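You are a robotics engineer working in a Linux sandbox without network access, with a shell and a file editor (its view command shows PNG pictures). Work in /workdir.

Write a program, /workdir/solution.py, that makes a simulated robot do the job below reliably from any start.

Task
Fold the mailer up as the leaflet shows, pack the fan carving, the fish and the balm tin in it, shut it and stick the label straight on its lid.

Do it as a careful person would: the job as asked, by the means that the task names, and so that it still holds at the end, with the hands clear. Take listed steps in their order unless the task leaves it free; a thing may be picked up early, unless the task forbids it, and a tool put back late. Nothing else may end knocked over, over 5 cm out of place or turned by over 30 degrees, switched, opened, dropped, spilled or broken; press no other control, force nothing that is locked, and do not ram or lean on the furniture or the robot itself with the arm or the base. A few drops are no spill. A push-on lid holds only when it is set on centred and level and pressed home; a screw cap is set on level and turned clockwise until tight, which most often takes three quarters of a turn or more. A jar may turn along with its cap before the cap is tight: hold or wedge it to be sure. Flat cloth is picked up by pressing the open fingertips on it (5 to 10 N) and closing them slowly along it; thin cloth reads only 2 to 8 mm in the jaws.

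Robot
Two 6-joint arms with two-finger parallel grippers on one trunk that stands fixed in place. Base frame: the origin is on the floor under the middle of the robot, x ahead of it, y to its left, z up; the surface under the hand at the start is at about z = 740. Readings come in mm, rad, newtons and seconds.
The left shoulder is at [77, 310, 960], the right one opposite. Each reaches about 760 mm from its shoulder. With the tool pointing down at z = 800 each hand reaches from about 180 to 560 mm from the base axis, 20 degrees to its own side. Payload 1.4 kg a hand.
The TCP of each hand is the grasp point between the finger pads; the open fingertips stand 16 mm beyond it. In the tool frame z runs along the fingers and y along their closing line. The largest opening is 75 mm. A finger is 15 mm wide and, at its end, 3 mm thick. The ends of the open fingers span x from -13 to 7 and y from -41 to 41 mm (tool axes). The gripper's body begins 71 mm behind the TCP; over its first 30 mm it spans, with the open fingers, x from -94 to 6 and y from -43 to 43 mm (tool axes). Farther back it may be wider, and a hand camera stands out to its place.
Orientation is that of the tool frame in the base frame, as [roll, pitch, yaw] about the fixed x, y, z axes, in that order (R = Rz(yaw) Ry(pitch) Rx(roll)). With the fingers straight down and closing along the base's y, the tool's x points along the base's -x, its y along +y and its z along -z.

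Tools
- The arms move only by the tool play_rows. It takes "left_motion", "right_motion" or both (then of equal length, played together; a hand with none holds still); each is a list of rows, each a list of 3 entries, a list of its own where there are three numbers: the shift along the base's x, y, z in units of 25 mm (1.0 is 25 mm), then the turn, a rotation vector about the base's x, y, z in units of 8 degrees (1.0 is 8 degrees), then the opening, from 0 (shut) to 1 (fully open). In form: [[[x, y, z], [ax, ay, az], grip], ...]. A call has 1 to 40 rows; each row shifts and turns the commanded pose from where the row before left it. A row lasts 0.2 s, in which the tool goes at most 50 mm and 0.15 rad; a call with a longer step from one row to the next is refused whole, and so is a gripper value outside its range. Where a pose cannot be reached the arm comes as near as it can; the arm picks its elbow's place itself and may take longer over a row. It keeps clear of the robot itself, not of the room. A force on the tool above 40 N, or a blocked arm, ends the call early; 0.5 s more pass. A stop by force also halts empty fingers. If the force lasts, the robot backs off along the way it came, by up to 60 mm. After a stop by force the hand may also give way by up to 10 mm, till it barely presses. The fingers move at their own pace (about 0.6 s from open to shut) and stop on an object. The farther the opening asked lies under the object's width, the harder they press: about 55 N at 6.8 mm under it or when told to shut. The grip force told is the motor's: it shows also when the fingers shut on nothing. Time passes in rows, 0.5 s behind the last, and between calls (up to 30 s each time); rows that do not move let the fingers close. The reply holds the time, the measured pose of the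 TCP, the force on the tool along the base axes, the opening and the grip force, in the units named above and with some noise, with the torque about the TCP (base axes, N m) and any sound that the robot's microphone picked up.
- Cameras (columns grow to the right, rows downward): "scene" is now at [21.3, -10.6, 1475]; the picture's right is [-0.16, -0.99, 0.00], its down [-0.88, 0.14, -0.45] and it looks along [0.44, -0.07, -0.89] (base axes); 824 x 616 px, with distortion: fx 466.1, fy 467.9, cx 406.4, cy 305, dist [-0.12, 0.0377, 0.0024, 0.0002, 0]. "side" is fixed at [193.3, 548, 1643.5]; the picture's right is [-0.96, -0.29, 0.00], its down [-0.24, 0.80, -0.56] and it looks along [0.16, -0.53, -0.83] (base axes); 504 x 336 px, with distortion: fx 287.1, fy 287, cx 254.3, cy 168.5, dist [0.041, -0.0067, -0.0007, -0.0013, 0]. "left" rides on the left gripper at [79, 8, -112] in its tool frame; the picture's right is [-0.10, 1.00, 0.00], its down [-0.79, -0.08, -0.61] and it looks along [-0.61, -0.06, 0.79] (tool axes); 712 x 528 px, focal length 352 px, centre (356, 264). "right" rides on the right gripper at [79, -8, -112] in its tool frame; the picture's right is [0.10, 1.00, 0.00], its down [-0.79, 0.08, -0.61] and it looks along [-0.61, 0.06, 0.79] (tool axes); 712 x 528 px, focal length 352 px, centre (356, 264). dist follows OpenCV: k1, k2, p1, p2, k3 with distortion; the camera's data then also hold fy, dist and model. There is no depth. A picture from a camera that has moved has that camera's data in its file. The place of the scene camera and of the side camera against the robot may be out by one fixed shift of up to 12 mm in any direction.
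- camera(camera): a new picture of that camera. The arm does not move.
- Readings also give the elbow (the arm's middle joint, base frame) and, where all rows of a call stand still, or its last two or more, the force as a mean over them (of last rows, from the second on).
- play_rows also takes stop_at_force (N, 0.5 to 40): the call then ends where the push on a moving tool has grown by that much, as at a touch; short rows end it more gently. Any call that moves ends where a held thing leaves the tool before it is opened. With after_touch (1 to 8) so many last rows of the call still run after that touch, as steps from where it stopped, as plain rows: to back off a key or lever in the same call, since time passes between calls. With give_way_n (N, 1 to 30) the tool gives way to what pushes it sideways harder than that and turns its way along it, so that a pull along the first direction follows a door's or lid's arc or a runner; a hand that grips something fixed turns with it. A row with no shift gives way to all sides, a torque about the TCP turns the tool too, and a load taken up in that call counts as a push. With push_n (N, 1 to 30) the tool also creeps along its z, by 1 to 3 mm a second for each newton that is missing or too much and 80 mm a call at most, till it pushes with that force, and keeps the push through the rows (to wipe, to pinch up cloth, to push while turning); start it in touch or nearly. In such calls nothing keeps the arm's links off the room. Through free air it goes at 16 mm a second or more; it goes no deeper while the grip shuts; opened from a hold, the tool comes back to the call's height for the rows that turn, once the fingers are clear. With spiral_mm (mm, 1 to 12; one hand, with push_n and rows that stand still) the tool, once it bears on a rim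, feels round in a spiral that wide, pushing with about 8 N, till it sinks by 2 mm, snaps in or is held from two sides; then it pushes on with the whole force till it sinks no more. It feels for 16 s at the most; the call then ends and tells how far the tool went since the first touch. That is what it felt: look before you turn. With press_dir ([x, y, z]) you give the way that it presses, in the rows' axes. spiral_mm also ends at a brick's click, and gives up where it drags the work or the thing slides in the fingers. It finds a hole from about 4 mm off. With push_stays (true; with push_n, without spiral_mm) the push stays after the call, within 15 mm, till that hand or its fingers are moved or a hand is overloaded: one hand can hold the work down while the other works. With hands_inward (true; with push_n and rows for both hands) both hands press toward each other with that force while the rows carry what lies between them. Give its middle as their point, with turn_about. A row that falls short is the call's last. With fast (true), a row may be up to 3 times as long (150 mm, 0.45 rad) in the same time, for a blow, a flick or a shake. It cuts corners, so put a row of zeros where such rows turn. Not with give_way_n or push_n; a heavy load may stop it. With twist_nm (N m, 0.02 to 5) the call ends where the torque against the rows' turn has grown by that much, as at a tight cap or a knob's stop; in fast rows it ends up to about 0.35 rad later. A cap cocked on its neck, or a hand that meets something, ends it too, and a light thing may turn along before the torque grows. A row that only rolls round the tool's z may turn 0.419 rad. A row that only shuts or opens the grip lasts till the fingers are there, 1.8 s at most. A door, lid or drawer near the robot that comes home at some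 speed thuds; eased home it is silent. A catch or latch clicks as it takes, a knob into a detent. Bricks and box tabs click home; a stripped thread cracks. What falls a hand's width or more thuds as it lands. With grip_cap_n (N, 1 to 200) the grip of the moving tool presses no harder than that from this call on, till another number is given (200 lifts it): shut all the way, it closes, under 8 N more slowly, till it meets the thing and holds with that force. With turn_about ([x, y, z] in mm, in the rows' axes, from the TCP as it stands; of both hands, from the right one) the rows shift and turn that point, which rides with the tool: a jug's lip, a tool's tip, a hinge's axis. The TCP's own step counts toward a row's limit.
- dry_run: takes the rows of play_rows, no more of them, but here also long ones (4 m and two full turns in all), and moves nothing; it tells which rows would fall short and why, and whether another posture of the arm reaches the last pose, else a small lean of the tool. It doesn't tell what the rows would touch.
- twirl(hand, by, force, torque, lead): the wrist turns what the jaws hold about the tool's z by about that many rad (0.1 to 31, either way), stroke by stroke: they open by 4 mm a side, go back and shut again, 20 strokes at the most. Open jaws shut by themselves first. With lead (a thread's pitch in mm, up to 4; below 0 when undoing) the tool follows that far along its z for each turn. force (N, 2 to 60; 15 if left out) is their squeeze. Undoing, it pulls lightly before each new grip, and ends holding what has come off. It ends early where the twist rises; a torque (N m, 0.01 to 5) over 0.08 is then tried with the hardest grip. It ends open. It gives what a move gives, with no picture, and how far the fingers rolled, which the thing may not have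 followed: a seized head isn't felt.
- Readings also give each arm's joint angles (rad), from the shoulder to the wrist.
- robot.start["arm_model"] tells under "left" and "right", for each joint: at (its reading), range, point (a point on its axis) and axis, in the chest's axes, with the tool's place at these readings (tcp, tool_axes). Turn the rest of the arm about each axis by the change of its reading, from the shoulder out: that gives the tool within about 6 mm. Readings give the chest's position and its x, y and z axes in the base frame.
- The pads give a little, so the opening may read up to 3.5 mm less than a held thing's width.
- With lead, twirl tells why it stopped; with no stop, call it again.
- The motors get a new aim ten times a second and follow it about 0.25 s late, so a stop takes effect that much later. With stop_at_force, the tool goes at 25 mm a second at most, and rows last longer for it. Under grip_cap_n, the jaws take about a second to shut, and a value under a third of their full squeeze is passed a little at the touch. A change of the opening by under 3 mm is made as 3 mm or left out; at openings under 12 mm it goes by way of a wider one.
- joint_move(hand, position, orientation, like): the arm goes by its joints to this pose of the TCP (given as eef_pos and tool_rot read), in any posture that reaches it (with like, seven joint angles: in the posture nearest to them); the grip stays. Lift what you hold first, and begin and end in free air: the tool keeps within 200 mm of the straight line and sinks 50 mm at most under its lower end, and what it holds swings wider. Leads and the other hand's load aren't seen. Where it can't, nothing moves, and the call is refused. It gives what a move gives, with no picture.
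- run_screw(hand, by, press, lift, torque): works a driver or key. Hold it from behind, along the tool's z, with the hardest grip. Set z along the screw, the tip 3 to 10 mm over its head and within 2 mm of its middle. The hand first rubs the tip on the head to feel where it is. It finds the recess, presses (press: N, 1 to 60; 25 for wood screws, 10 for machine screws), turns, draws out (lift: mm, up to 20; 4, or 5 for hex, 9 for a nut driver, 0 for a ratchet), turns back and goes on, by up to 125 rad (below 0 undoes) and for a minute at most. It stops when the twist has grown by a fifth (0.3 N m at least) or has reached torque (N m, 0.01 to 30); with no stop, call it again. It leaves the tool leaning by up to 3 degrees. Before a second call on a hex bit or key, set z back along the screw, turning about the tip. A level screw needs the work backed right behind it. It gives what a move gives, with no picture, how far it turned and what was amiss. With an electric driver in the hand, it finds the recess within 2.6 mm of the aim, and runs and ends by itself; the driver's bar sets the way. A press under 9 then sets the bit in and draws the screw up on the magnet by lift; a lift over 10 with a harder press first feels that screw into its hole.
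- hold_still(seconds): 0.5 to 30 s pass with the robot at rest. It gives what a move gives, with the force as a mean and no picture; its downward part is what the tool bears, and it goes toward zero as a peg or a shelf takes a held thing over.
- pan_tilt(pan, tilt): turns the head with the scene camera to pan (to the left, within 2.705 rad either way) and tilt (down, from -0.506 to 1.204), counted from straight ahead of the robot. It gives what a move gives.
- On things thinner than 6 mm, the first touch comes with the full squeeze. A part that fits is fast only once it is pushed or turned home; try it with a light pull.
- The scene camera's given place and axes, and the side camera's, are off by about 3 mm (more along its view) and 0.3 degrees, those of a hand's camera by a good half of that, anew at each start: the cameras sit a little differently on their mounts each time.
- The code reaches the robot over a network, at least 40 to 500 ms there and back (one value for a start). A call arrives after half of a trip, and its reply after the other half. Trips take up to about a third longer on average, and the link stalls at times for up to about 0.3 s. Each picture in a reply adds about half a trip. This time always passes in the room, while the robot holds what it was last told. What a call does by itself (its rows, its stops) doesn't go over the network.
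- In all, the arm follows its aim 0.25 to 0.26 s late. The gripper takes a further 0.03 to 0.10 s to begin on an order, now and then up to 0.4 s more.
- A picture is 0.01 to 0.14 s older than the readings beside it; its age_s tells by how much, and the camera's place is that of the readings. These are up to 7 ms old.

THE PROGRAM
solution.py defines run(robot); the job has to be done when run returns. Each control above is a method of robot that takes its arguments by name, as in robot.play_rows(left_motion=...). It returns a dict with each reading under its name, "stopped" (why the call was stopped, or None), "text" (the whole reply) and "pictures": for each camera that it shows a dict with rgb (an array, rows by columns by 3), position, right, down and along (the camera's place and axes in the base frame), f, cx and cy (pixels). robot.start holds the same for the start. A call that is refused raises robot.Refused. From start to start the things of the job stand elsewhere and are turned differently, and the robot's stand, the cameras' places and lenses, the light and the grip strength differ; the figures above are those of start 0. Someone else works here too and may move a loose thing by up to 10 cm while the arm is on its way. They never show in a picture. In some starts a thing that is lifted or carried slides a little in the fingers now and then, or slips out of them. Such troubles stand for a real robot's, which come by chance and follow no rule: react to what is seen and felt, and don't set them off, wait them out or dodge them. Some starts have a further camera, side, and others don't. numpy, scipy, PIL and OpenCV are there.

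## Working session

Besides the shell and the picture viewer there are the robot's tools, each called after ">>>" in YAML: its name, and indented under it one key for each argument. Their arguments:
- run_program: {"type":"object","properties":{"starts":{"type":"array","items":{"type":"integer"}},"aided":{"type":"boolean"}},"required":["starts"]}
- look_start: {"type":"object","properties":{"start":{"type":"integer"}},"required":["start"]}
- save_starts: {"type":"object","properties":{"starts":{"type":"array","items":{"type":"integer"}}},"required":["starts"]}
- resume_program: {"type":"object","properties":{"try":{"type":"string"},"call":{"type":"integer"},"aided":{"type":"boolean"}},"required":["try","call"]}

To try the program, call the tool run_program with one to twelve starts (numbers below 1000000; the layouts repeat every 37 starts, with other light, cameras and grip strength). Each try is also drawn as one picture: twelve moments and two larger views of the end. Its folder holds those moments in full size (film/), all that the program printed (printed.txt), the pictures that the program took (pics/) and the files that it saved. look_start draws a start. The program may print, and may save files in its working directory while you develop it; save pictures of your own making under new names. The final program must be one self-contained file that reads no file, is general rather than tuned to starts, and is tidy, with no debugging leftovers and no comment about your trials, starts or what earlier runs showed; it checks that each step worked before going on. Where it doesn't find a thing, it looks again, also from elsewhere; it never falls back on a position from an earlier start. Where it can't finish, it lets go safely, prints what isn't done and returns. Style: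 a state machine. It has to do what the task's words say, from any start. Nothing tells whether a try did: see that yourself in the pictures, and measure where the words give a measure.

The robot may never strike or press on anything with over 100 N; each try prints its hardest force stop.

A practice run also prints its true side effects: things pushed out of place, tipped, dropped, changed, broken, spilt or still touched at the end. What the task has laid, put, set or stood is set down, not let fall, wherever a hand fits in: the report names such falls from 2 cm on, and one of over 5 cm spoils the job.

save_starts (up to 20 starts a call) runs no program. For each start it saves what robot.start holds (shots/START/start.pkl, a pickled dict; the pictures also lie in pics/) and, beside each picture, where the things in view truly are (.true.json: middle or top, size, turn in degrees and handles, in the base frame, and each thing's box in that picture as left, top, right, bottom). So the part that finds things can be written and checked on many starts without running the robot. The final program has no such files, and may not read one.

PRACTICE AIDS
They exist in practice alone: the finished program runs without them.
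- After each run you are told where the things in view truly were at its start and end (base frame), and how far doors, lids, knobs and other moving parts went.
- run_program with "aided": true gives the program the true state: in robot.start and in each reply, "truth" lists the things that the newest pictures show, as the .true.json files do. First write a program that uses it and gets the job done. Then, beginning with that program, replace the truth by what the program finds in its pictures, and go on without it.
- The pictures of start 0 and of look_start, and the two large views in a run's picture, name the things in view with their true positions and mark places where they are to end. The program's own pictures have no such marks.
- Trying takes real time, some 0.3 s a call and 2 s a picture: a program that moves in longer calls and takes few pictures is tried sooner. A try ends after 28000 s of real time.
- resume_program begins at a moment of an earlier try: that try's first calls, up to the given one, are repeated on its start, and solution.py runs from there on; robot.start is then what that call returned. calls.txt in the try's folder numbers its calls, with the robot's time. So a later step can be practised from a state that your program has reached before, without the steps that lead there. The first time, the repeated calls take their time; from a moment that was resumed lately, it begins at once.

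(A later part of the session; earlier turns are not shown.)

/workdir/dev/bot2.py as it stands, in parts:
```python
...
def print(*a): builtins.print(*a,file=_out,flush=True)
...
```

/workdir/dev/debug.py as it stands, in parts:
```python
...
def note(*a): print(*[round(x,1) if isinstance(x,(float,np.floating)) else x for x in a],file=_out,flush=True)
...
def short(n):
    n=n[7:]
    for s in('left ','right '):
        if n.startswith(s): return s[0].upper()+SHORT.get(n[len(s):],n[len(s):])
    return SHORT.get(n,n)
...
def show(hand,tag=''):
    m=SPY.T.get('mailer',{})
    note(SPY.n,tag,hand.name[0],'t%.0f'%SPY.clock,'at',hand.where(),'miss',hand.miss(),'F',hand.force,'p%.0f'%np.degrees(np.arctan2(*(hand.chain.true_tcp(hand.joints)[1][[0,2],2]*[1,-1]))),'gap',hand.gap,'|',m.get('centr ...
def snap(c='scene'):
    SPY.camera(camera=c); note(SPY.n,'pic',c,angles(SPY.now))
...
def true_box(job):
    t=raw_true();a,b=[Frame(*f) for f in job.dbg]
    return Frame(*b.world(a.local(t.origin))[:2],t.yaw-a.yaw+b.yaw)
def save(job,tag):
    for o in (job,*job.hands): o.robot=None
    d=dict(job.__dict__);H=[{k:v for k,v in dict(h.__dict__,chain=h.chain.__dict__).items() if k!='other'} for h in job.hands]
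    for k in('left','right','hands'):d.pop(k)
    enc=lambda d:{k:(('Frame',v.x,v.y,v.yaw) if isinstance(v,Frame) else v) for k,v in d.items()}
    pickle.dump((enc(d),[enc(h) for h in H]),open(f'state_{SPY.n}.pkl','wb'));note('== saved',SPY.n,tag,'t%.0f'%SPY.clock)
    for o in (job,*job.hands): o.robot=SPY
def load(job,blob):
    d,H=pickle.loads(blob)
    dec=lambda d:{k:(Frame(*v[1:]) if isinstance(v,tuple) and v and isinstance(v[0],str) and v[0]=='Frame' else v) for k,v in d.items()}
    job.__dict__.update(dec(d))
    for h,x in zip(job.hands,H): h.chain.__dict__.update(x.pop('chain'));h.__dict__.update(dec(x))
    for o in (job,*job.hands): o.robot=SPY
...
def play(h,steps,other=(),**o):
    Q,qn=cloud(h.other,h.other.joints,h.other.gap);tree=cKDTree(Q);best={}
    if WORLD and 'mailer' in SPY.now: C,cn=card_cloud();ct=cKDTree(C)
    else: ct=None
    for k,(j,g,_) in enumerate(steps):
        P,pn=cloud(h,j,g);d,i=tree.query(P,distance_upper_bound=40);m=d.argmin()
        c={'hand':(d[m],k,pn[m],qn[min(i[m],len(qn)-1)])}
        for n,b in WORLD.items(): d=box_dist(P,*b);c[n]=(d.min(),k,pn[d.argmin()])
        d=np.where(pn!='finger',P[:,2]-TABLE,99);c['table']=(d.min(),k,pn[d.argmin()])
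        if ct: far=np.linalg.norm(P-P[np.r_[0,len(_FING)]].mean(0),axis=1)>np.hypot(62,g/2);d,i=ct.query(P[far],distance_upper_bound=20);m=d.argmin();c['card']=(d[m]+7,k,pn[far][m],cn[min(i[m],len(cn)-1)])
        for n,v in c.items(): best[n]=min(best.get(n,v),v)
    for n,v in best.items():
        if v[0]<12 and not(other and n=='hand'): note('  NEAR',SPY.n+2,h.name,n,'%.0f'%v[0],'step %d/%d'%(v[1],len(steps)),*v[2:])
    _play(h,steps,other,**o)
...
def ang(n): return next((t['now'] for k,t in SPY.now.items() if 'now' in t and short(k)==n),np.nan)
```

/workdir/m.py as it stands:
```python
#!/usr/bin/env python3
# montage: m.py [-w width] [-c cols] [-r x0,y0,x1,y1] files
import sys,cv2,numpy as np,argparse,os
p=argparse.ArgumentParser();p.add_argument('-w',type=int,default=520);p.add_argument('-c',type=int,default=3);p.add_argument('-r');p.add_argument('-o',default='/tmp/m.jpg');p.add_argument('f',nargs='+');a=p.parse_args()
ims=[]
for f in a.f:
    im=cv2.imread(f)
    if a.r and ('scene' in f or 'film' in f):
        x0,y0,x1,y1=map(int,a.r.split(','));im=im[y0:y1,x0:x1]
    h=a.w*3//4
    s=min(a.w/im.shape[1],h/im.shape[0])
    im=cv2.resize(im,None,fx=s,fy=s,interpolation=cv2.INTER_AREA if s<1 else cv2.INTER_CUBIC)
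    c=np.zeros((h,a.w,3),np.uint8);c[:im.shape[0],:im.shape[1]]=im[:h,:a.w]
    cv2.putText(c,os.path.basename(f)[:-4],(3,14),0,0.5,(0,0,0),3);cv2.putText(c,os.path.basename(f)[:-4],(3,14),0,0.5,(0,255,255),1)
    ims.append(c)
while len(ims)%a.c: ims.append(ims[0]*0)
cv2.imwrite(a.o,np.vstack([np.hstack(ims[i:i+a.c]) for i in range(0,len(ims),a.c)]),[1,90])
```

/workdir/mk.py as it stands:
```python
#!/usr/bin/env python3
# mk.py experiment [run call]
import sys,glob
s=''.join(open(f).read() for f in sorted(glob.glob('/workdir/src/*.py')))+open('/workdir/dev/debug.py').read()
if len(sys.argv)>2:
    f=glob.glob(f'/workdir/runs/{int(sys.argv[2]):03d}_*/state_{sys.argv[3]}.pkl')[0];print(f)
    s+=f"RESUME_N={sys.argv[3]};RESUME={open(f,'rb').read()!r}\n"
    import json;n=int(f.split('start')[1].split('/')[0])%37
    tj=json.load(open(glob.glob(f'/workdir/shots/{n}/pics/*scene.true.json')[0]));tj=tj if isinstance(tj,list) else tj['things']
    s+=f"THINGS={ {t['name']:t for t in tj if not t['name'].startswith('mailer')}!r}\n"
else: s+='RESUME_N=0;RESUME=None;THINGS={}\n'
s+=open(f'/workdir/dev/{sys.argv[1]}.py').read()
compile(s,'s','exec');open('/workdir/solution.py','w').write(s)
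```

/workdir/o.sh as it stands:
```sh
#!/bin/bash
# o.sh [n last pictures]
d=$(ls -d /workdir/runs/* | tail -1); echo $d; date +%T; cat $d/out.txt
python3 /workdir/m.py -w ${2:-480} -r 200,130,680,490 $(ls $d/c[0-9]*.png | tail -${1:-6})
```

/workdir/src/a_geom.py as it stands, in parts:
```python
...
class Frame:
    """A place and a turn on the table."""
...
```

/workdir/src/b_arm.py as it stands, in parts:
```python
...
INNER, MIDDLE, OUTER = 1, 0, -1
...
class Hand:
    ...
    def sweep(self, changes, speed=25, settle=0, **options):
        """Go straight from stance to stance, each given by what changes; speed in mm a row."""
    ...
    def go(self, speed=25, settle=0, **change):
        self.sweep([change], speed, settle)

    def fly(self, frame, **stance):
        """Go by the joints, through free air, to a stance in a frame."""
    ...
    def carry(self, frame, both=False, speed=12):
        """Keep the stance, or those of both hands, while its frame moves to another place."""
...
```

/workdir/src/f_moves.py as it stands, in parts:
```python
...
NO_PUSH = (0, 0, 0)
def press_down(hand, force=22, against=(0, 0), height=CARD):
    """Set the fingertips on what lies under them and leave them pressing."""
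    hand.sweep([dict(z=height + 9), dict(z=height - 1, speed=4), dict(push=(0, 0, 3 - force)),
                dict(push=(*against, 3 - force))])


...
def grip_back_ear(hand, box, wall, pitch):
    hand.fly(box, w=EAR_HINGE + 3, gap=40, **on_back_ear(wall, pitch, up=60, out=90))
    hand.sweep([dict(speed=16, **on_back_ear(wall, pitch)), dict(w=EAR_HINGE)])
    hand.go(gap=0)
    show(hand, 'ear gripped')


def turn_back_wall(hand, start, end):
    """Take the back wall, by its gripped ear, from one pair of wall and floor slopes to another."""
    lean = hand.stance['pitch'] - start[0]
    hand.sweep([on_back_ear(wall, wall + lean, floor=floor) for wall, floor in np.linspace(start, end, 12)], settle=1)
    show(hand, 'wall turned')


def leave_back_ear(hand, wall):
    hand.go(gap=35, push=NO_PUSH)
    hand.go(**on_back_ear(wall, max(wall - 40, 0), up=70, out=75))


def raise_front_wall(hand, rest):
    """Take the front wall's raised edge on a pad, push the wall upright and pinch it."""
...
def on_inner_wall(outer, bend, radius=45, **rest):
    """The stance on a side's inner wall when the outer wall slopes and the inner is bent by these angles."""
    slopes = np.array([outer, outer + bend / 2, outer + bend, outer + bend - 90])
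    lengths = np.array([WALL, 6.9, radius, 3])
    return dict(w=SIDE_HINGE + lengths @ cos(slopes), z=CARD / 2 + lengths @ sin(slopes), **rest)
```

View /tmp/m.jpg

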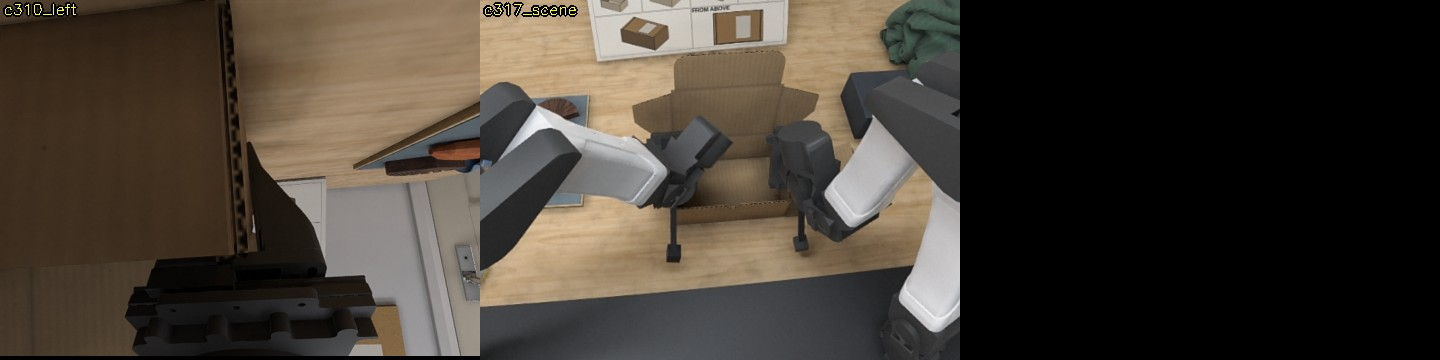

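```bash
cd /workdir && sed -i 's/if v\[0\]<12 and not/if v[0]<(7.9 if n=="card" else 12) and not/' dev/debug.py && cat > dev/x7.py <<'E'
def experiment(job):
    L,R=job.hands;b=true_box(job)
    L.go(gap=0);show(L);note([(short(n),t['now']) for n,t in SPY.now.items() if 'now' in t])
    L.go(z=5);show(L);note([(short(n),t['now']) for n,t in SPY.now.items() if 'now' in t])
    L.go(gap=30);show(L);note([(short(n),t['now']) for n,t in SPY.now.items() if 'now' in t])
    L.go(z=25);show(L);L.go(z=120,push=NO_PUSH);show(L);snap();snap('left');save(job,'side')
E
./mk.py x7 45 309
```

```text
/workdir/runs/045_start28/state_309.pkl
```

>>> resume_program:
  try: "045_start28"
  call: 309
  aided: true

```text
start 28: the program ran to its end; ended at 357 s after 12 calls; force stops 0; side effects: parcel right front ear is still touched; parcel right back ear is still touched; picture: runs/046_start28/film.png
truly, at the start (base frame, mm): mailer middle [341.0, -122.0, 741.0], turned -86.0 degrees; fan carving middle [563.0, 209.0, 757.0], turned -92.0 degrees; mailer inside top [345.0, -122.0, 743.0], turned -86.0 degrees; fish middle [483.0, 213.0, 757.0], turned -92.0 degrees; balm tin middle [403.0, 215.0, 757.0], turned -92.0 degrees; label middle [462.0, -435.0, 815.0], turned -90.0 degrees; mailer front wall middle [243.0, -130.0, 741.0], turned to 0.0 degrees (shut 90.0, open 0.0); mailer back wall middle [439.0, -115.0, 741.0], turned to -0.0 degrees (shut 90.0, open 0.0); mailer right outer wall middle [351.0, -257.0, 741.0], turned to 0.0 degrees (shut 90.0, open 0.0); mailer left outer wall middle [331.0, 12.0, 741.0], turned to 0.0 degrees (shut 90.0, open 0.0); yellow duster middle [308.0, 366.0, 758.0], its own corners [[218.0, 404.0, 741.0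], [199.0, 359.0, 741.0], [398.0, 365.0, 741.0], [348.0, 435.0, 743.0]], 31% lying open; mailer right front ear middle [253.0, -252.0, 741.0], turned to -0.0 degrees (shut 90.0, open 0.0); mailer left front ear middle [235.0, -7.0, 741.0], turned to -0.0 degrees (shut 90.0, open 0.0); mailer right back ear middle [446.0, -238.0, 741.0], turned to 0.0 degrees (shut 90.0, open 0.0); mailer left back ear middle [428.0, 7.0, 741.0], turned to 0.0 degrees (shut 90.0, open 0.0); mailer right wall top middle [354.0, -297.0, 741.0], turned to 0.0 degrees (shut 90.0, open 0.0)
truly, at the end (base frame, mm): mailer middle [367.0, -108.0, 742.0], turned -91.0 degrees; fan carving middle [563.0, 209.0, 757.0], turned -92.0 degrees; mailer inside top [371.0, -108.0, 743.0], turned -91.0 degrees; fish middle [483.0, 213.0, 757.0], turned -92.0 degrees; balm tin middle [403.0, 215.0, 757.0], turned -92.0 degrees; label middle [462.0, -435.0, 815.0], turned -90.0 degrees; mailer right back ear middle [402.0, -204.0, 779.0], turned to 89.2 degrees (shut 90.0, open 0.0); mailer right front ear middle [328.0, -205.0, 779.0], turned to 83.6 degrees (shut 90.0, open 0.0); mailer left inner wall middle [369.0, 1.0, 815.0], turned to 70.1 degrees (shut 90.0, open 0.0); mailer right outer wall middle [363.0, -243.0, 742.0], turned to 0.1 degrees (shut 90.0, open 0.0); mailer left lid wing middle [445.0, 5.0, 874.0], turned to 0.1 degrees (shut 90.0, open 0.0); mailer left wall top middle [370.0, 36.0, 802.0], turned to 43.6 degrees (shut 90.0, open 0.0); mailer right wall top middle [362.0, -282.0, 742.0], turned to 3.7 degrees (shut 90.0, open 0.0); mailer right lid wing middle [439.0, -224.0, 874.0], turned to 0.1 degrees (shut 90.0, open 0.0); mailer left outer wall middle [370.0, 14.0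, 770.0], turned to 51.4 degrees (shut 90.0, open 0.0); mailer back wall middle [432.0, -109.0, 778.0], turned to 84.0 degrees (shut 90.0, open 0.0)
truly, parts that move: mailer front wall turns from 90 (shut) to 0 (open) degrees: 0 at the start, 0 to 87.9 on the way, 87.9 at the end; mailer back wall turns from 90 (shut) to 0 (open) degrees: -0 at the start, -0 to 84.5 on the way, 84 at the end; mailer right outer wall turns from 90 (shut) to 0 (open) degrees: 0 at the start, 0 to 0.1 on the way, 0.1 at the end; mailer left outer wall turns from 90 (shut) to 0 (open) degrees: 0 at the start, 0 to 90.4 on the way, 51.4 at the end; mailer right front ear turns from 90 (shut) to 0 (open) degrees: -0 at the start, -0 to 84 on the way, 83.6 at the end; mailer left front ear turns from 90 (shut) to 0 (open) degrees: -0 at the start, -0 to 90 on the way, 83.7 at the end; mailer right back ear turns from 90 (shut) to 0 (open) degrees: 0 at the start, 0 to 89.5 on the way, 89.2 at the end; mailer left back ear turns from 90 (shut) to 0 (open) degrees: 0 at the start, 0 to 0 on the way, 0 at the end
```

```bash
cd /workdir && ./o.sh 4
```

```text
/workdir/runs/046_start28
11:50:15
311  l t347 at [26.5 95.2 18.4] miss [1.5 0.2 8.4] F [-7.1  1.6 25.6] p43 gap 8.5 | [366.0, -108.0, 741.0] -91.0 0 Lo=90 Li=112 Rbe=90 Lt=68 Lfe=90 Rfe=84 Rt=4 B=84
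[('Lo', 90.2), ('Li', 112.1), ('Rbe', 89.5), ('Lt', 67.9), ('Lfe', 89.8), ('Rfe', 84.0), ('Ro', 0.1), ('Rt', 3.7), ('Rw', 0.1), ('B', 84.1)]
313  l t348 at [25.6 96.5 13.9] miss [0.6 1.5 8.9] F [-9.3  3.8 30.9] p42 gap 8.5 | [366.0, -108.0, 741.0] -91.0 0 Lo=90 Li=112 Rbe=90 Lt=68 Lfe=90 Rfe=84 Rt=4 B=84
[('Lo', 90.2), ('Li', 112.0), ('Rbe', 89.5), ('Lt', 68.0), ('Lfe', 89.8), ('Rfe', 84.0), ('Ro', 0.1), ('Rt', 3.7), ('Rw', 0.1), ('B', 84.0)]
315  l t354 at [29.9 86.3 17.4] miss [ 4.9 -8.7 12.4] F [-11.9  -2.   28.6] p44 gap 30.3 | [367.0, -108.0, 741.0] -92.0 0 Li=75 Lo=89 Rbe=89 Lt=85 Lfe=89 Rfe=84 Rt=4 B=84
[('Li', 74.7), ('Lo', 88.8), ('Rbe', 89.2), ('Lt', 84.8), ('Lfe', 89.4), ('Rfe', 83.6), ('Ro', 0.1), ('Rt', 3.7), ('B', 84.0), ('Rw', 0.1)]
317  l t355 at [28.1 90.1 25.9] miss [ 3.1 -4.9  0.9] F [ 0.7 -0.9 -4. ] p43 gap 30.3 | [367.0, -108.0, 741.0] -92.0 0 Lo=89 Li=95 Rbe=89 Lt=69 Lfe=89 Rfe=84 Rt=4 B=84
319  l t356 at [ 25.4  91.4 118.9] miss [ 0.4 -3.6 -1.1] F [ 0.2  0.2 -2.9] p42 gap 30.3 | [367.0, -108.0, 742.0] -91.0 0 Rbe=89 Rfe=84 Li=70 Lt=44 Rt=4 Lfe=84 B=84
320 pic scene Rbe=89 Rfe=84 Li=70 Lt=44 Rt=4 Lfe=84 Lo=51
321 pic left Rbe=89 Rfe=84 Li=70 Lt=44 Rt=4 Lo=51 B=84
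== saved 321 side t356
```

View /tmp/m.jpg

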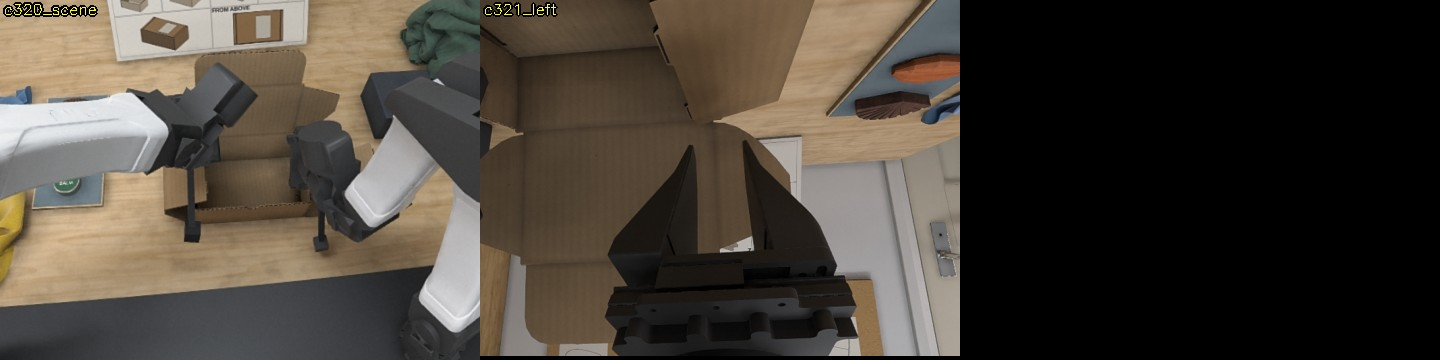

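```bash
cd /workdir && cat > dev/x7.py <<'E'
def experiment(job):
    L,R=job.hands;b=true_box(job)
    L.go(z=22,gap=30,w=88);show(L)
    for f in (4,8,12,16,20):
        L.go(z=18,push=(0,0,-f));show(L,f)
    for g in (24,18,14,10,0):
        L.go(gap=g,w=min(103-g/2,95));show(L,g)
    L.go(push=NO_PUSH,z=21);show(L);L.go(gap=30);show(L)
    L.go(z=25);show(L);L.go(z=120,push=NO_PUSH);show(L);snap();snap('left');save(job,'side')
E
./mk.py x7 45 309
```

```text
/workdir/runs/045_start28/state_309.pkl
```

>>> resume_program:
  try: "045_start28"
  call: 309
  aided: true

```text
start 28: the program ran to its end; ended at 357 s after 21 calls; force stops 1, the hardest at 40 N; side effects: parcel right front ear is still touched; parcel right back ear is still touched; parcel left side is still touched; parcel left inner is still touched; parcel left roll is still touched; picture: runs/047_start28/film.png
truly, at the start (base frame, mm): mailer middle [341.0, -122.0, 741.0], turned -86.0 degrees; fan carving middle [563.0, 209.0, 757.0], turned -92.0 degrees; mailer inside top [345.0, -122.0, 743.0], turned -86.0 degrees; fish middle [483.0, 213.0, 757.0], turned -92.0 degrees; balm tin middle [403.0, 215.0, 757.0], turned -92.0 degrees; label middle [462.0, -435.0, 815.0], turned -90.0 degrees; mailer front wall middle [243.0, -130.0, 741.0], turned to 0.0 degrees (shut 90.0, open 0.0); mailer back wall middle [439.0, -115.0, 741.0], turned to -0.0 degrees (shut 90.0, open 0.0); mailer right outer wall middle [351.0, -257.0, 741.0], turned to 0.0 degrees (shut 90.0, open 0.0); mailer left outer wall middle [331.0, 12.0, 741.0], turned to 0.0 degrees (shut 90.0, open 0.0); yellow duster middle [308.0, 366.0, 758.0], its own corners [[218.0, 404.0, 741.0],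 [199.0, 359.0, 741.0], [398.0, 365.0, 741.0], [348.0, 435.0, 743.0]], 31% lying open; mailer right front ear middle [253.0, -252.0, 741.0], turned to -0.0 degrees (shut 90.0, open 0.0); mailer left front ear middle [235.0, -7.0, 741.0], turned to -0.0 degrees (shut 90.0, open 0.0); mailer right back ear middle [446.0, -238.0, 741.0], turned to 0.0 degrees (shut 90.0, open 0.0); mailer left back ear middle [428.0, 7.0, 741.0], turned to 0.0 degrees (shut 90.0, open 0.0); mailer right wall top middle [354.0, -297.0, 741.0], turned to 0.0 degrees (shut 90.0, open 0.0)
truly, at the end (base frame, mm): mailer middle [367.0, -107.0, 741.0], turned -92.0 degrees; fan carving middle [563.0, 209.0, 757.0], turned -92.0 degrees; mailer inside top [371.0, -107.0, 743.0], turned -92.0 degrees; fish middle [483.0, 213.0, 757.0], turned -92.0 degrees; balm tin middle [403.0, 215.0, 757.0], turned -92.0 degrees; label middle [462.0, -435.0, 815.0], turned -90.0 degrees; mailer left outer wall middle [370.0, -8.0, 778.0], turned to 90.0 degrees (shut 90.0, open 0.0); mailer left inner wall middle [370.0, -15.0, 781.0], turned to 111.3 degrees (shut 90.0, open 0.0); mailer right back ear middle [402.0, -203.0, 779.0], turned to 88.7 degrees (shut 90.0, open 0.0); mailer left back ear middle [408.0, -13.0, 779.0], turned to 89.6 degrees (shut 90.0, open 0.0); mailer left wall top middle [370.0, -12.0, 816.0], turned to 68.8 degrees (shut 90.0, open 0.0); mailer left front ear middle [334.0, -10.0, 778.0], turned to 89.6 degrees (shut 90.0, open 0.0); mailer right front ear middle [328.0, -203.0, 778.0], turned to 83.8 degrees (shut 90.0, open 0.0); mailer right outer wall middle [363.0, -241.0, 742.0], turned to 0.2 degrees (shut 90.0, open 0.0); mailer right wall top middle [362.0, -281.0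, 742.0], turned to 3.7 degrees (shut 90.0, open 0.0); mailer right lid wing middle [439.0, -223.0, 874.0], turned to 0.1 degrees (shut 90.0, open 0.0)
truly, parts that move: mailer front wall turns from 90 (shut) to 0 (open) degrees: 0 at the start, 0 to 0 on the way, 0 at the end; mailer back wall turns from 90 (shut) to 0 (open) degrees: -0 at the start, -0 to 84.3 on the way, 84.3 at the end; mailer right outer wall turns from 90 (shut) to 0 (open) degrees: 0 at the start, 0 to 0.2 on the way, 0.2 at the end; mailer left outer wall turns from 90 (shut) to 0 (open) degrees: 0 at the start, 0 to 90.1 on the way, 90 at the end; mailer right front ear turns from 90 (shut) to 0 (open) degrees: -0 at the start, -0 to 84 on the way, 83.8 at the end; mailer left front ear turns from 90 (shut) to 0 (open) degrees: -0 at the start, -0 to 89.7 on the way, 89.6 at the end; mailer right back ear turns from 90 (shut) to 0 (open) degrees: 0 at the start, 0 to 89.4 on the way, 88.7 at the end; mailer left back ear turns from 90 (shut) to 0 (open) degrees: 0 at the start, 0 to 89.7 on the way, 89.6 at the end
```

```bash
cd /workdir && ./o.sh 4
```

```text
/workdir/runs/047_start28
11:52:13
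311  l t347 at [27.8 85.6 24.9] miss [ 2.8 -2.4  2.9] F [-0.1  0.8 -0.7] p43 gap 30.0 | [367.0, -106.0, 742.0] -92.0 0 Li=105 Lo=89 Rbe=89 Lbe=89 Lt=54 Lfe=89 Rfe=84 Rt=4 B=84
313 4 l t348 at [26.9 86.3 20.8] miss [ 1.9 -1.7  2.8] F [-0.8  0.4 12.9] p43 gap 30.0 | [367.0, -106.0, 741.0] -92.0 0 Li=98 Lo=89 Rbe=89 Lbe=89 Lt=62 Lfe=90 Rfe=84 Rt=4 B=84
315 8 l t349 at [27.3 87.1 20.1] miss [ 2.3 -0.9  2.1] F [ 0.  -2.1 16.4] p43 gap 29.6 | [367.0, -106.0, 741.0] -92.0 0 Li=92 Lo=89 Rbe=89 Lbe=89 Lt=68 Lfe=89 Rfe=84 Rt=4 B=84
317 12 l t350 at [27.3 87.5 19.1] miss [ 2.3 -0.5  1.1] F [-3.3  1.6 18. ] p43 gap 29.6 | [367.0, -106.0, 741.0] -92.0 0 Li=90 Lo=89 Rbe=89 Lbe=89 Lt=70 Lfe=89 Rfe=84 Rt=4 B=84
319 16 l t351 at [27.  87.6 18.2] miss [ 2.  -0.4  0.2] F [-1.9  0.1 20.9] p43 gap 29.6 | [367.0, -106.0, 741.0] -92.0 0 Li=88 Lo=89 Rbe=89 Lbe=89 Lt=72 Lfe=89 Rfe=84 Rt=4 B=84
321 20 l t352 at [25.6 88.7 16.7] miss [ 0.6  0.7 -1.3] F [-1.3  0.4 24.9] p43 gap 29.6 | [367.0, -106.0, 741.0] -92.0 0 Li=86 Lo=89 Rbe=89 Lbe=89 Lt=74 Lfe=89 Rfe=84 Rt=4 B=84
323 24 l t353 at [26.9 90.9 17.3] miss [ 1.9 -0.1 -0.7] F [ 0.7 -3.7 17.9] p43 gap 23.7 | [367.0, -106.0, 741.0] -92.0 0 Li=83 Lo=89 Rbe=89 Lbe=89 Lt=84 Lfe=90 Rfe=84 Rt=4
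325 18 l t354 at [26.9 92.8 17.2] miss [ 1.9 -1.2 -0.8] F [-0.2 -2.7 19.9] p43 gap 18.9 | [367.0, -106.0, 741.0] -92.0 0 Li=91 Lo=89 Rbe=89 Lbe=89 Lt=79 Lfe=90 Rfe=84 Rt=4
327 14 l t356 at [26.8 92.7 17.5] miss [ 1.8 -2.3 -0.5] F [-1.7  2.  21.1] p43 gap 17.0 | [367.0, -106.0, 741.0] -92.0 0 Li=95 Lo=90 Rbe=89 Lbe=90 Lt=76 Lfe=90 Rfe=84 Rt=4
  NEAR 329 left card 7 step 0/1 finger left top
  STOP 329 stopped in row 1 (left hand): the force on the tool passed its limit at 40 N (the readings are from after the stop); the commanded pose is now the measured one
Traceback (most recent call last):
  File "solution.py", line 812, in run
    try: experiment(job)
         ~~~~~~~~~~^^^^^
  File "solution.py", line 829, in experiment
    L.go(gap=g,w=min(103-g/2,95));show(L,g)
    ~~~~^^^^^^^^^^^^^^^^^^^^^^^^^
  File "solution.py", line 299, in go
    self.sweep([change], speed, settle)
    ~~~~~~~~~~^^^^^^^^^^^^^^^^^^^^^^^^^
  File "solution.py", line 295, in sweep
    self.play(steps + steps[-1:] * settle, **options)
    ~~~~~~~~~^^^^^^^^^^^^^^^^^^^^^^^^^^^^^^^^^^^^^^^^
  File "solution.py", line 798, in play
    _play(h,steps,other,**o)
    ~~~~~^^^^^^^^^^^^^^^^^^^
  File "solution.py", line 275, in play
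    raise Failed(stop)
<run_path>.Failed: stopped in row 1 (left hand): the force on the tool passed its limit at 40 N (the readings are from after the stop); the commanded pose is now the measured one

330 pic scene Lo=90 Li=111 Rbe=89 Lbe=90 Lt=69 Lfe=90 Rfe=84 Rt=4
```

```bash
cd /workdir && python3 - <<'E'
import json,glob,pickle
L=pickle.load(open('runs/047_start28/log.pkl','rb'))
for t in L[-2][2]['truth']: print(t)
E
cat m.py; python3 m.py -w 712 runs/046*/c321_left.png runs/044*/c305_left.png
```

```text
{'name': 'mailer', 'centre': [367.0, -107.0, 741.0], 'size': [196.0, 123.0, 3.0], 'yaw': -92.0, 'tilt': 0, 'foot_top_z': [740.0, 743.0]}
{'name': 'fan carving', 'centre': [563.0, 209.0, 757.0], 'size': [97.0, 54.0, 16.0], 'yaw': -92.0, 'tilt': 0, 'foot_top_z': [749.0, 765.0]}
{'name': 'mailer inside', 'top': [371.0, -107.0, 743.0], 'size': [152.0, 96.0], 'yaw': -92.0}
{'name': 'fish', 'centre': [483.0, 213.0, 757.0], 'size': [92.0, 35.0, 17.0], 'yaw': -92.0, 'tilt': 0, 'foot_top_z': [749.0, 766.0]}
{'name': 'balm tin', 'centre': [403.0, 215.0, 757.0], 'size': [49.0, 49.0, 16.0], 'yaw': -92.0, 'tilt': 0, 'foot_top_z': [749.0, 765.0]}
{'name': 'label', 'centre': [462.0, -435.0, 815.0], 'size': [60.0, 90.0, 0.0], 'yaw': -90.0, 'tilt': 0, 'foot_top_z': [814.0, 816.0]}
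{'name': 'mailer left outer wall', 'centre': [370.0, -8.0, 778.0], 'moves': 'turns', 'axis': [1.0, -0.03, 0.0], 'pivot': [370.0, -8.0, 741.0], 'now': 90.0, 'shut_open': [90.0, 0.0]}
{'name': 'mailer left inner wall', 'centre': [370.0, -15.0, 781.0], 'handles': [[370.0, -15.0, 753.0]], 'moves': 'turns', 'axis': [1.0, -0.03, 0.0], 'pivot': [370.0, -15.0, 817.0], 'now': 111.3, 'shut_open': [90.0, 0.0]}
{'name': 'mailer right back ear', 'centre': [402.0, -203.0, 779.0], 'handles': [[380.0, -203.0, 778.0]], 'moves': 'turns', 'axis': [-0.1, 0.0, -0.99], 'pivot': [430.0, -203.0, 779.0], 'now': 88.7, 'shut_open': [90.0, 0.0]}
{'name': 'mailer left back ear', 'centre': [408.0, -13.0, 779.0], 'handles': [[386.0, -12.0, 778.0]], 'moves': 'turns', 'axis': [0.1, 0.0, 0.99], 'pivot': [435.0, -14.0, 779.0], 'now': 89.6, 'shut_open': [90.0, 0.0]}
{'name': 'mailer left wall top', 'centre': [370.0, -12.0, 816.0], 'moves': 'turns', 'axis': [1.0, -0.03, 0.0], 'pivot': [370.0, -8.0, 814.0], 'now': 68.7, 'shut_open': [90.0, 0.0]}
{'name': 'mailer left front ear', 'centre': [334.0, -10.0, 778.0], 'handles': [[356.0, -11.0, 775.0]], 'moves': 'turns', 'axis': [0.06, 0.0, -1.0], 'pivot': [307.0, -10.0, 779.0], 'now': 89.6, 'shut_open': [90.0, 0.0]}
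{'name': 'mailer right front ear', 'centre': [328.0, -203.0, 778.0], 'handles': [[350.0, -206.0, 775.0]], 'moves': 'turns', 'axis': [-0.06, 0.0, 1.0], 'pivot': [301.0, -199.0, 779.0], 'now': 83.8, 'shut_open': [90.0, 0.0]}
{'name': 'mailer right outer wall', 'centre': [363.0, -241.0, 742.0], 'moves': 'turns', 'axis': [-1.0, 0.03, 0.0], 'pivot': [364.0, -205.0, 741.0], 'now': 0.2, 'shut_open': [90.0, 0.0]}
{'name': 'mailer right wall top', 'centre': [362.0, -281.0, 742.0], 'moves': 'turns', 'axis': [-1.0, 0.03, 0.0], 'pivot': [362.0, -278.0, 742.0], 'now': 3.7, 'shut_open': [90.0, 0.0]}
{'name': 'mailer right lid wing', 'centre': [439.0, -223.0, 874.0], 'handles': [[439.0, -252.0, 886.0]], 'moves': 'turns', 'axis': [-0.1, 0.0, -0.99], 'pivot': [440.0, -196.0, 872.0], 'now': 0.1, 'shut_open': [90.0, 0.0]}
#!/usr/bin/env python3
# montage: m.py [-w width] [-c cols] [-r x0,y0,x1,y1] files
import sys,cv2,numpy as np,argparse,os
p=argparse.ArgumentParser();p.add_argument('-w',type=int,default=520);p.add_argument('-c',type=int,default=3);p.add_argument('-r');p.add_argument('-o',default='/tmp/m.jpg');p.add_argument('f',nargs='+');a=p.parse_args()
ims=[]
for f in a.f:
    im=cv2.imread(f)
    if a.r and ('scene' in f or 'film' in f):
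        x0,y0,x1,y1=map(int,a.r.split(','));im=im[y0:y1,x0:x1]
    h=a.w*3//4
    s=min(a.w/im.shape[1],h/im.shape[0])
    im=cv2.resize(im,None,fx=s,fy=s,interpolation=cv2.INTER_AREA if s<1 else cv2.INTER_CUBIC)
    c=np.zeros((h,a.w,3),np.uint8);c[:im.shape[0],:im.shape[1]]=im[:h,:a.w]
    cv2.putText(c,os.path.basename(f)[:-4],(3,14),0,0.5,(0,0,0),3);cv2.putText(c,os.path.basename(f)[:-4],(3,14),0,0.5,(0,255,255),1)
    ims.append(c)
while len(ims)%a.c: ims.append(ims[0]*0)
cv2.imwrite(a.o,np.vstack([np.hstack(ims[i:i+a.c]) for i in range(0,len(ims),a.c)]),[1,90])
```

View /tmp/m.jpg

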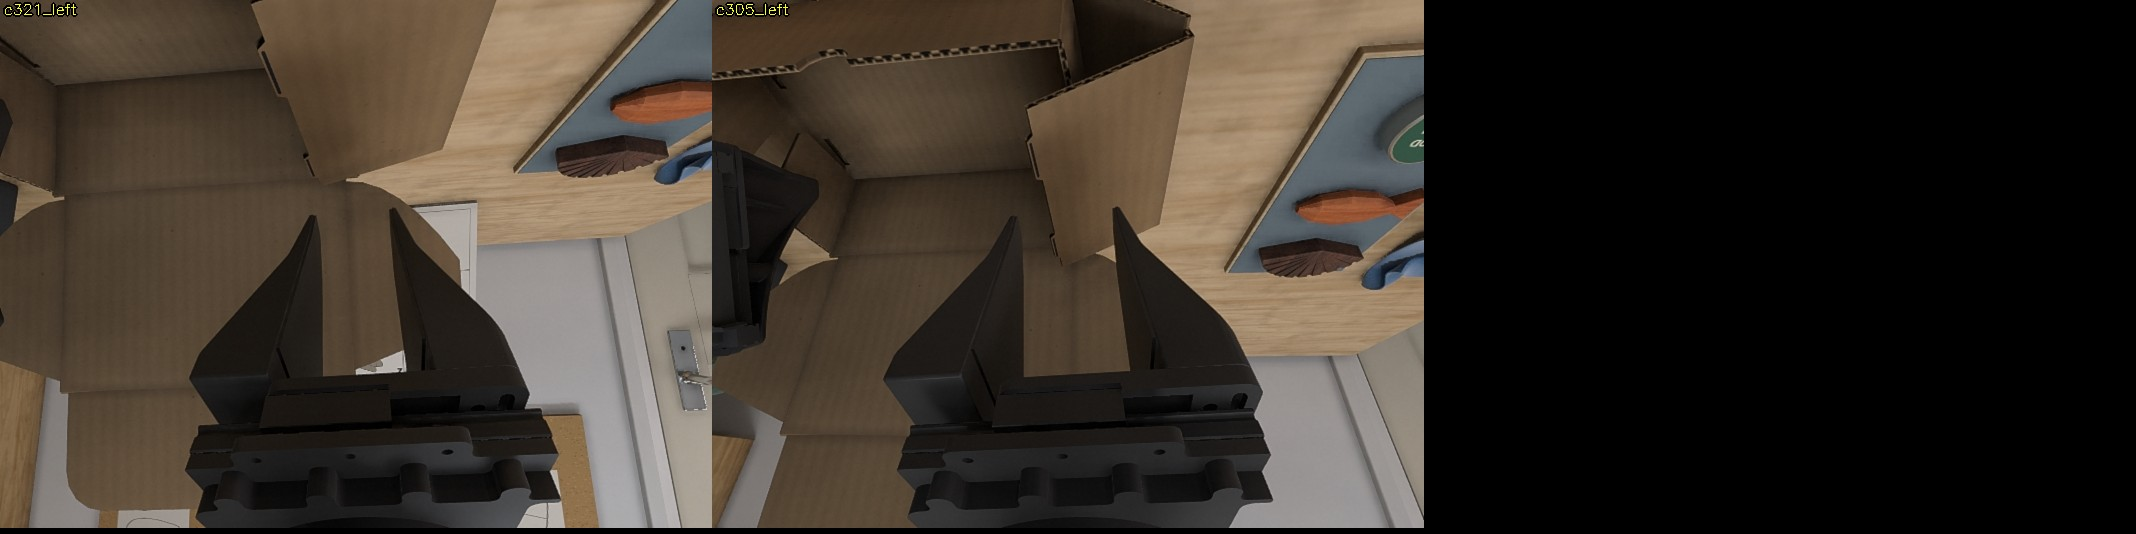

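```bash
cd /workdir && cat >> src/f_moves.py <<'E'


def roll_side(hand, box, u=25, pitch=42):
    """Lift a side by its bent inner wall, lead it over the ears and take it between the fingers."""
    hand.fly(box, u=u - 20, w=255, z=110, roll=30, pitch=pitch - 12, finger=INNER)
    hand.sweep([dict(w=250, z=22, speed=25), dict(w=231), dict(w=212, z=44), on_inner_wall(12, 62),
                on_inner_wall(30, 70, u=u - 20, pitch=pitch), on_inner_wall(50, 70), on_inner_wall(70, 70), on_inner_wall(90, 70),
                on_inner_wall(86, 84, 56, roll=5), dict(gap=74)], speed=12)
    show(hand, 'over')
    arc = [on_inner_wall(89, bend, 54, roll=3) for bend in (100, 112, 125, 140, 155)]
    hand.sweep([dict(stance, gap=outside - stance['w']) for stance, outside in zip(arc, (112, 107, 103, 102, 102))],
               speed=8)
    show(hand, 'straddled')
E
cat > dev/x7.py <<'E'
def allang(): note([(short(n),t['now']) for n,t in SPY.now.items() if 'now' in t])
def experiment(job):
    L,R=job.hands
    b=true_box(job)
    grip_back_ear(L,b,0,6)
    turn_back_wall(L,(0,0),(20,2))
    g=Frame(345,b.y+10,0);L.carry(g)
    turn_back_wall(L,(20,2),(42,1))
    grip_back_ear(R,true_box(job),41,0);leave_back_ear(L,40);L.go(w=170,u=0,z=150,pitch=10)
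    g=Frame(372,b.y+15,0);R.carry(g)
    save(job,'relay');b=true_box(job)
    L.fly(b,u=-102,w=60,z=100,heading=90,pitch=16,gap=30);press_down(L,12)
    turn_back_wall(R,(41,1),(88,68));turn_back_wall(R,(88,68),(58,30))
    L.sweep([dict(push=NO_PUSH),dict(z=55)])
    turn_back_wall(R,(58,30),(45,0))
    R.go(push=(-2,0,-8))
    L.frame=true_box(job)
    raise_front_wall(L,ang('F'));L.go(roll=-3,u=-58)
    save(job,'pinched')
    R.go(push=NO_PUSH)
    turn_back_wall(R,(45,0),(92,0))
    R.go(push=(-3,0,-8));show(R,'pin')
    L.go(gap=40);show(L,'open');L.sweep([dict(z=110),dict(w=150,z=130,gap=0)]);show(R)
    save(job,'pinned')
    roll_side(L,true_box(job));save(job,'straddled')
    L.sweep([dict(u=20,z=24),dict(finger=MIDDLE,w=95,gap=20,roll=0)]);show(L)
    L.go(gap=0);show(L);allang()
    L.go(gap=11);L.go(z=18,push=(0,0,-18));show(L);L.go(gap=0);show(L);allang()
    L.go(gap=30,push=NO_PUSH,z=24);show(L)
E
./mk.py x7 37 191
```

```text
/workdir/runs/037_start28/state_191.pkl
```

>>> resume_program:
  try: "037_start28"
  call: 191
  aided: true

```text
start 28: the program ran to its end; ended at 328 s after 78 calls; force stops 0; side effects: parcel right back ear is still touched; parcel right front ear is still touched; parcel left dust is still touched; picture: runs/048_start28/film.png
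truly, at the start (base frame, mm): mailer middle [341.0, -122.0, 741.0], turned -86.0 degrees; fan carving middle [563.0, 209.0, 757.0], turned -92.0 degrees; mailer inside top [345.0, -122.0, 743.0], turned -86.0 degrees; fish middle [483.0, 213.0, 757.0], turned -92.0 degrees; balm tin middle [403.0, 215.0, 757.0], turned -92.0 degrees; label middle [462.0, -435.0, 815.0], turned -90.0 degrees; mailer front wall middle [243.0, -130.0, 741.0], turned to 0.0 degrees (shut 90.0, open 0.0); mailer back wall middle [439.0, -115.0, 741.0], turned to -0.0 degrees (shut 90.0, open 0.0); mailer right outer wall middle [351.0, -257.0, 741.0], turned to 0.0 degrees (shut 90.0, open 0.0); mailer left outer wall middle [331.0, 12.0, 741.0], turned to 0.0 degrees (shut 90.0, open 0.0); yellow duster middle [308.0, 366.0, 758.0], its own corners [[218.0, 404.0, 741.0], [199.0, 359.0, 741.0], [398.0, 365.0, 741.0], [348.0, 435.0, 743.0]], 31% lying open; mailer right front ear middle [253.0, -252.0, 741.0], turned to -0.0 degrees (shut 90.0, open 0.0); mailer left front ear middle [235.0, -7.0, 741.0], turned to -0.0 degrees (shut 90.0, open 0.0); mailer right back ear middle [446.0, -238.0, 741.0], turned to 0.0 degrees (shut 90.0, open 0.0); mailer left back ear middle [428.0, 7.0, 741.0], turned to 0.0 degrees (shut 90.0, open 0.0); mailer right wall top middle [354.0, -297.0, 741.0], turned to 0.0 degrees (shut 90.0, open 0.0)
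truly, at the end (base frame, mm): mailer middle [359.0, -110.0, 741.0], turned -86.0 degrees; fan carving middle [563.0, 209.0, 757.0], turned -92.0 degrees; mailer inside top [362.0, -110.0, 743.0], turned -86.0 degrees; fish middle [483.0, 213.0, 757.0], turned -92.0 degrees; balm tin middle [403.0, 215.0, 757.0], turned -92.0 degrees; label middle [462.0, -435.0, 815.0], turned -90.0 degrees; mailer left back ear middle [385.0, -10.0, 776.0], turned to 83.2 degrees (shut 90.0, open 0.0); mailer right back ear middle [399.0, -200.0, 776.0], turned to 93.6 degrees (shut 90.0, open 0.0); mailer right front ear middle [331.0, -210.0, 778.0], turned to 83.6 degrees (shut 90.0, open 0.0); mailer left outer wall middle [349.0, 25.0, 742.0], turned to 0.3 degrees (shut 90.0, open 0.0); mailer left front ear middle [314.0, -8.0, 777.0], turned to 67.7 degrees (shut 90.0, open 0.0); mailer right outer wall middle [369.0, -245.0, 742.0], turned to 0.0 degrees (shut 90.0, open 0.0); mailer left wall top middle [346.0, 64.0, 742.0], turned to 5.8 degrees (shut 90.0, open 0.0); mailer right wall top middle [371.0, -284.0, 742.0], turned to 3.7 degrees (shut 90.0, open 0.0); mailer right lid wing middle [428.0, -219.0, 875.0], turned to 0.1 degrees (shut 90.0, open 0.0); mailer back wall middle [420.0, -105.0, 778.0], turned to 90.4 degrees (shut 90.0, open 0.0)
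truly, parts that move: mailer front wall turns from 90 (shut) to 0 (open) degrees: 0 at the start, 0 to 88.9 on the way, 85.8 at the end; mailer back wall turns from 90 (shut) to 0 (open) degrees: -0 at the start, -0 to 90.9 on the way, 90.4 at the end; mailer right outer wall turns from 90 (shut) to 0 (open) degrees: 0 at the start, 0 to 0.1 on the way, 0 at the end; mailer left outer wall turns from 90 (shut) to 0 (open) degrees: 0 at the start, 0 to 1.9 on the way, 0.3 at the end; mailer right front ear turns from 90 (shut) to 0 (open) degrees: -0 at the start, -0 to 165.2 on the way, 83.6 at the end; mailer left front ear turns from 90 (shut) to 0 (open) degrees: -0 at the start, -0 to 163.5 on the way, 67.7 at the end; mailer right back ear turns from 90 (shut) to 0 (open) degrees: 0 at the start, 0 to 93.6 on the way, 93.6 at the end; mailer left back ear turns from 90 (shut) to 0 (open) degrees: 0 at the start, 0 to 90.7 on the way, 83.2 at the end
```

```bash
cd /workdir && ./o.sh 4
```

```text
/workdir/runs/048_start28
12:00:27
197 ear gripped l t244 at [98.6 95.  31.2] miss [0.1 0.  0.6] F [ 0.6 -0.6  2.1] p6 gap 2.2 | [306.0, -125.0, 741.0] -92.0 0 Lbe=90 Lt=6 Rfe=84 Li=32 Ri=35 Rt=4
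199 wall turned l t247 at [85.6 94.8 42.1] miss [-0.3 -0.2 -1.1] F [ 4.8 -4.5 -0.3] p25 gap 2.2 | [304.0, -125.0, 743.0] -92.0 1 Lbe=90 B=18 Lt=6 Rfe=84 Li=32 Ri=35 Rt=4
203 wall turned l t252 at [67.  94.2 44.1] miss [-1.9 -0.8 -1. ] F [ 1.2 -4.5  0.3] p47 gap 2.2 | [330.0, -116.0, 741.0] -91.0 0 Lbe=90 B=41 Lt=6 Li=32 Rfe=84 Lfe=83 Ri=35
209 ear gripped r t258 at [70.  96.  50.4] miss [0.2 1.  2.1] F [-4.4  0.   0.7] p-0 gap 2.2 | [330.0, -116.0, 742.0] -91.0 0 Lbe=89 Rbe=90 B=41 Lt=6 Rt=4 Li=32
== saved 217 relay t264
223 wall turned r t275 at [-43.9  97.1 148.8] miss [0.3 2.1 0.8] F [ 4.9 -0.7 -1.2] p47 gap 2.2 | [319.0, -112.0, 797.0] -89.0 64 Rbe=92 Lfe=83 F=64 Lo=2 B=24 Lt=6 Rt=4
225 wall turned r t278 at [ 34.4  96.8 107.8] miss [-4.8  1.8 -0.2] F [-6.  -1.5 -0.2] p16 gap 2.2 | [346.0, -111.0, 771.0] -89.0 29 Rbe=91 Lfe=83 F=28 B=28 Lo=2 Rt=4 Lt=6
229 wall turned r t283 at [61.8 95.8 50.3] miss [-4.7  0.8  2.1] F [-5.1 -1.3  1.9] p3 gap 2.2 | [355.0, -110.0, 742.0] -89.0 0 Rbe=91 Lfe=83 F=28 B=44 Rt=4 Ri=35 Lo=1
233 front90 l t290 at [-63.7  64.6  57. ] miss [-2.2  4.6  0.4] F [-6.8  4.9  0.4] p-1 gap 20.0 | [358.0, -108.0, 742.0] -91.0 0 Rbe=90 Lfe=83 F=83 B=44 Rfe=84 Rt=4
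237 front pinched l t293 at [-55.6  61.7  41.3] miss [3.9 1.7 1.3] F [-6.1  6.5  4.5] p2 gap 2.2 | [357.0, -108.0, 741.0] -90.0 0 Rbe=90 Lfe=83 F=89 Rfe=84 B=44 Rt=4
== saved 239 pinched t294
243 wall turned r t298 at [33.8 94.7 36.6] miss [ 3.6 -0.3  5.1] F [-0.7  0.  10. ] p52 gap 2.2 | [367.0, -108.0, 742.0] -90.0 1 Rbe=90 Lfe=83 Rfe=84 F=86 Rt=4 B=91 Lbe=83
245 pin r t300 at [32.9 94.3 35.6] miss [ 2.7 -0.7  4.1] F [-0.5 -1.9 15.1] p52 gap 2.2 | [367.0, -108.0, 742.0] -90.0 1 Rbe=90 Lfe=83 Rfe=84 F=86 Rt=4 B=91 Lbe=83
247 open l t301 at [-48.3  60.5  42.4] miss [9.7 0.5 2.4] F [ 0.1  0.2 -0.8] p6 gap 40.3 | [367.0, -108.0, 742.0] -90.0 1 Rbe=90 Lfe=83 Rfe=84 F=86 Rt=4 B=91 Lbe=83
249  r t303 at [33.  94.3 35.5] miss [ 2.8 -0.7  4. ] F [ 0.7 -1.6 15.6] p52 gap 2.2 | [367.0, -108.0, 742.0] -90.0 1 Rbe=90 Rfe=84 Rt=4 B=91 Ri=35 Lfe=83 F=86
== saved 249 pinned t303
255 over l t317 at [ 6.1 44.8 90.7] miss [ 1.1  0.4 -1.6] F [ 2.2 -5.6 -1.3] p42 gap 74.0 | [367.0, -108.0, 742.0] -90.0 0 Rbe=90 Rfe=84 Lfe=83 Lbe=83 Rt=4 B=91
257 straddled l t320 at [19.8 60.5 41.3] miss [14.8 -5.9 12.5] F [-1.2  3.   9.4] p46 gap 35.1 | [366.0, -108.0, 742.0] -90.0 0 Rbe=90 Lbe=90 Lfe=85 Rfe=84 Rt=4 B=91
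== saved 257 straddled t320
259  l t322 at [28.8 93.7 29.4] miss [ 8.8 -1.3  5.4] F [0.3 0.2 2. ] p44 gap 20.4 | [366.0, -108.0, 742.0] -90.0 0 Lbe=84 Rbe=90 Lfe=77 Rfe=84 Lt=6 Rt=4
261  l t323 at [28.4 94.6 29.3] miss [ 8.4 -0.4  5.3] F [1.6 0.4 1.9] p44 gap 2.2 | [366.0, -107.0, 742.0] -90.0 0 Lbe=90 Rbe=90 Lfe=85 Rfe=84 Lt=6 Rt=4
[('Lbe', 89.8), ('Rbe', 89.9), ('Lfe', 85.1), ('Rfe', 83.7), ('Lo', 0.4), ('Ro', 0.1), ('Lt', 5.8), ('Rt', 3.7), ('Rw', 0.1), ('Lw', 0.1)]
265  l t325 at [ 23.4 100.7  13.1] miss [ 3.4  5.7 -4.9] F [1.2 0.7 9.5] p43 gap 11.1 | [359.0, -110.0, 741.0] -86.0 0 Lbe=80 Rbe=93 Rfe=83 Lfe=73 Lt=6 Rt=4 B=90
267  l t326 at [17.3 97.6  8.8] miss [-2.7  2.6 -9.2] F [ 1.  -0.3  7.9] p41 gap 2.2 | [358.0, -110.0, 741.0] -86.0 0 Lbe=85 Rbe=94 Rfe=84 Lfe=84 Lt=6 Rt=4 B=90
[('Lbe', 84.6), ('Rbe', 93.6), ('Lo', 0.3), ('Rfe', 83.6), ('Lfe', 84.4), ('Ro', 0.0), ('Lt', 5.8), ('Rt', 3.7), ('Rw', 0.1), ('B', 90.4)]
269  l t328 at [21.6 96.3 23.1] miss [ 1.6  1.3 -0.9] F [-0.1  0.7 -3.7] p42 gap 30.0 | [359.0, -110.0, 741.0] -86.0 0 Lbe=83 Rbe=94 Rfe=84 Lfe=68 Lt=6 Rt=4 B=90ls: cannot access '/workdir/runs/048_start28/c[0-9]*.png': No such file or directory
usage: m.py [-h] [-w W] [-c C] [-r R] [-o O] f [f ...]
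m.py: error: the following arguments are required: f
```

```bash
cd /workdir && ls runs/048*/film; tail -22 runs/048*/calls.txt | cut -c1-150; python3 - <<'E'
import pickle
L=pickle.load(open('/workdir/runs/048_start28/log.pkl','rb'))
for n,k,r in L:
    if 249<=n<=255: print(n,r['left_eef_pos'],r['left_tool_rot'],r['left_wrist_force'],[(t['name'][7:],t['now']) for t in r['truth'] if 'left' in t['name']])
E
```

```text
00_175s.png
01_184s.png
02_197s.png
03_208s.png
04_222s.png
05_234s.png
06_249s.png
07_263s.png
08_278s.png
09_293s.png
10_314s.png
11_328s.png
248 300.8 s dry_run
249 302.8 s play_rows
250 302.9 s dry_run
251 307.6 s play_rows
252 307.7 s dry_run
253 314.3 s play_rows
254 314.4 s dry_run
255 317.4 s play_rows
256 317.6 s dry_run
257 320.4 s play_rows
258 320.5 s dry_run
259 321.9 s play_rows
260 322.1 s dry_run
261 323.1 s play_rows
262 323.2 s dry_run
263 324.2 s play_rows
264 324.3 s dry_run
265 325.2 s play_rows
266 325.3 s dry_run
267 326.3 s play_rows
268 326.4 s dry_run
269 327.7 s play_rows
249 [304.9, 53.5, 884.7] [3.098, 0.264, 1.581] [2.0, -2.9, -1.1] [('left front ear', 83.2), ('left lid wing', 0.1)]
251 [362.7, 155.2, 858.2] [-2.562, 0.389, -2.864] [4.1, -1.1, -0.8] [('left inner wall', 31.6)]
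253 [364.4, -49.6, 843.5] [-2.65, 0.634, -2.828] [-2.2, 4.0, 0.4] [('left front ear', 83.2), ('left lid wing', 0.1), ('left back ear', 83.1)]
255 [363.3, -18.8, 836.2] [-3.056, 0.688, -3.087] [2.2, -5.6, -1.3] [('left front ear', 83.2), ('left back ear', 83.1), ('left lid wing', 0.1)]
```

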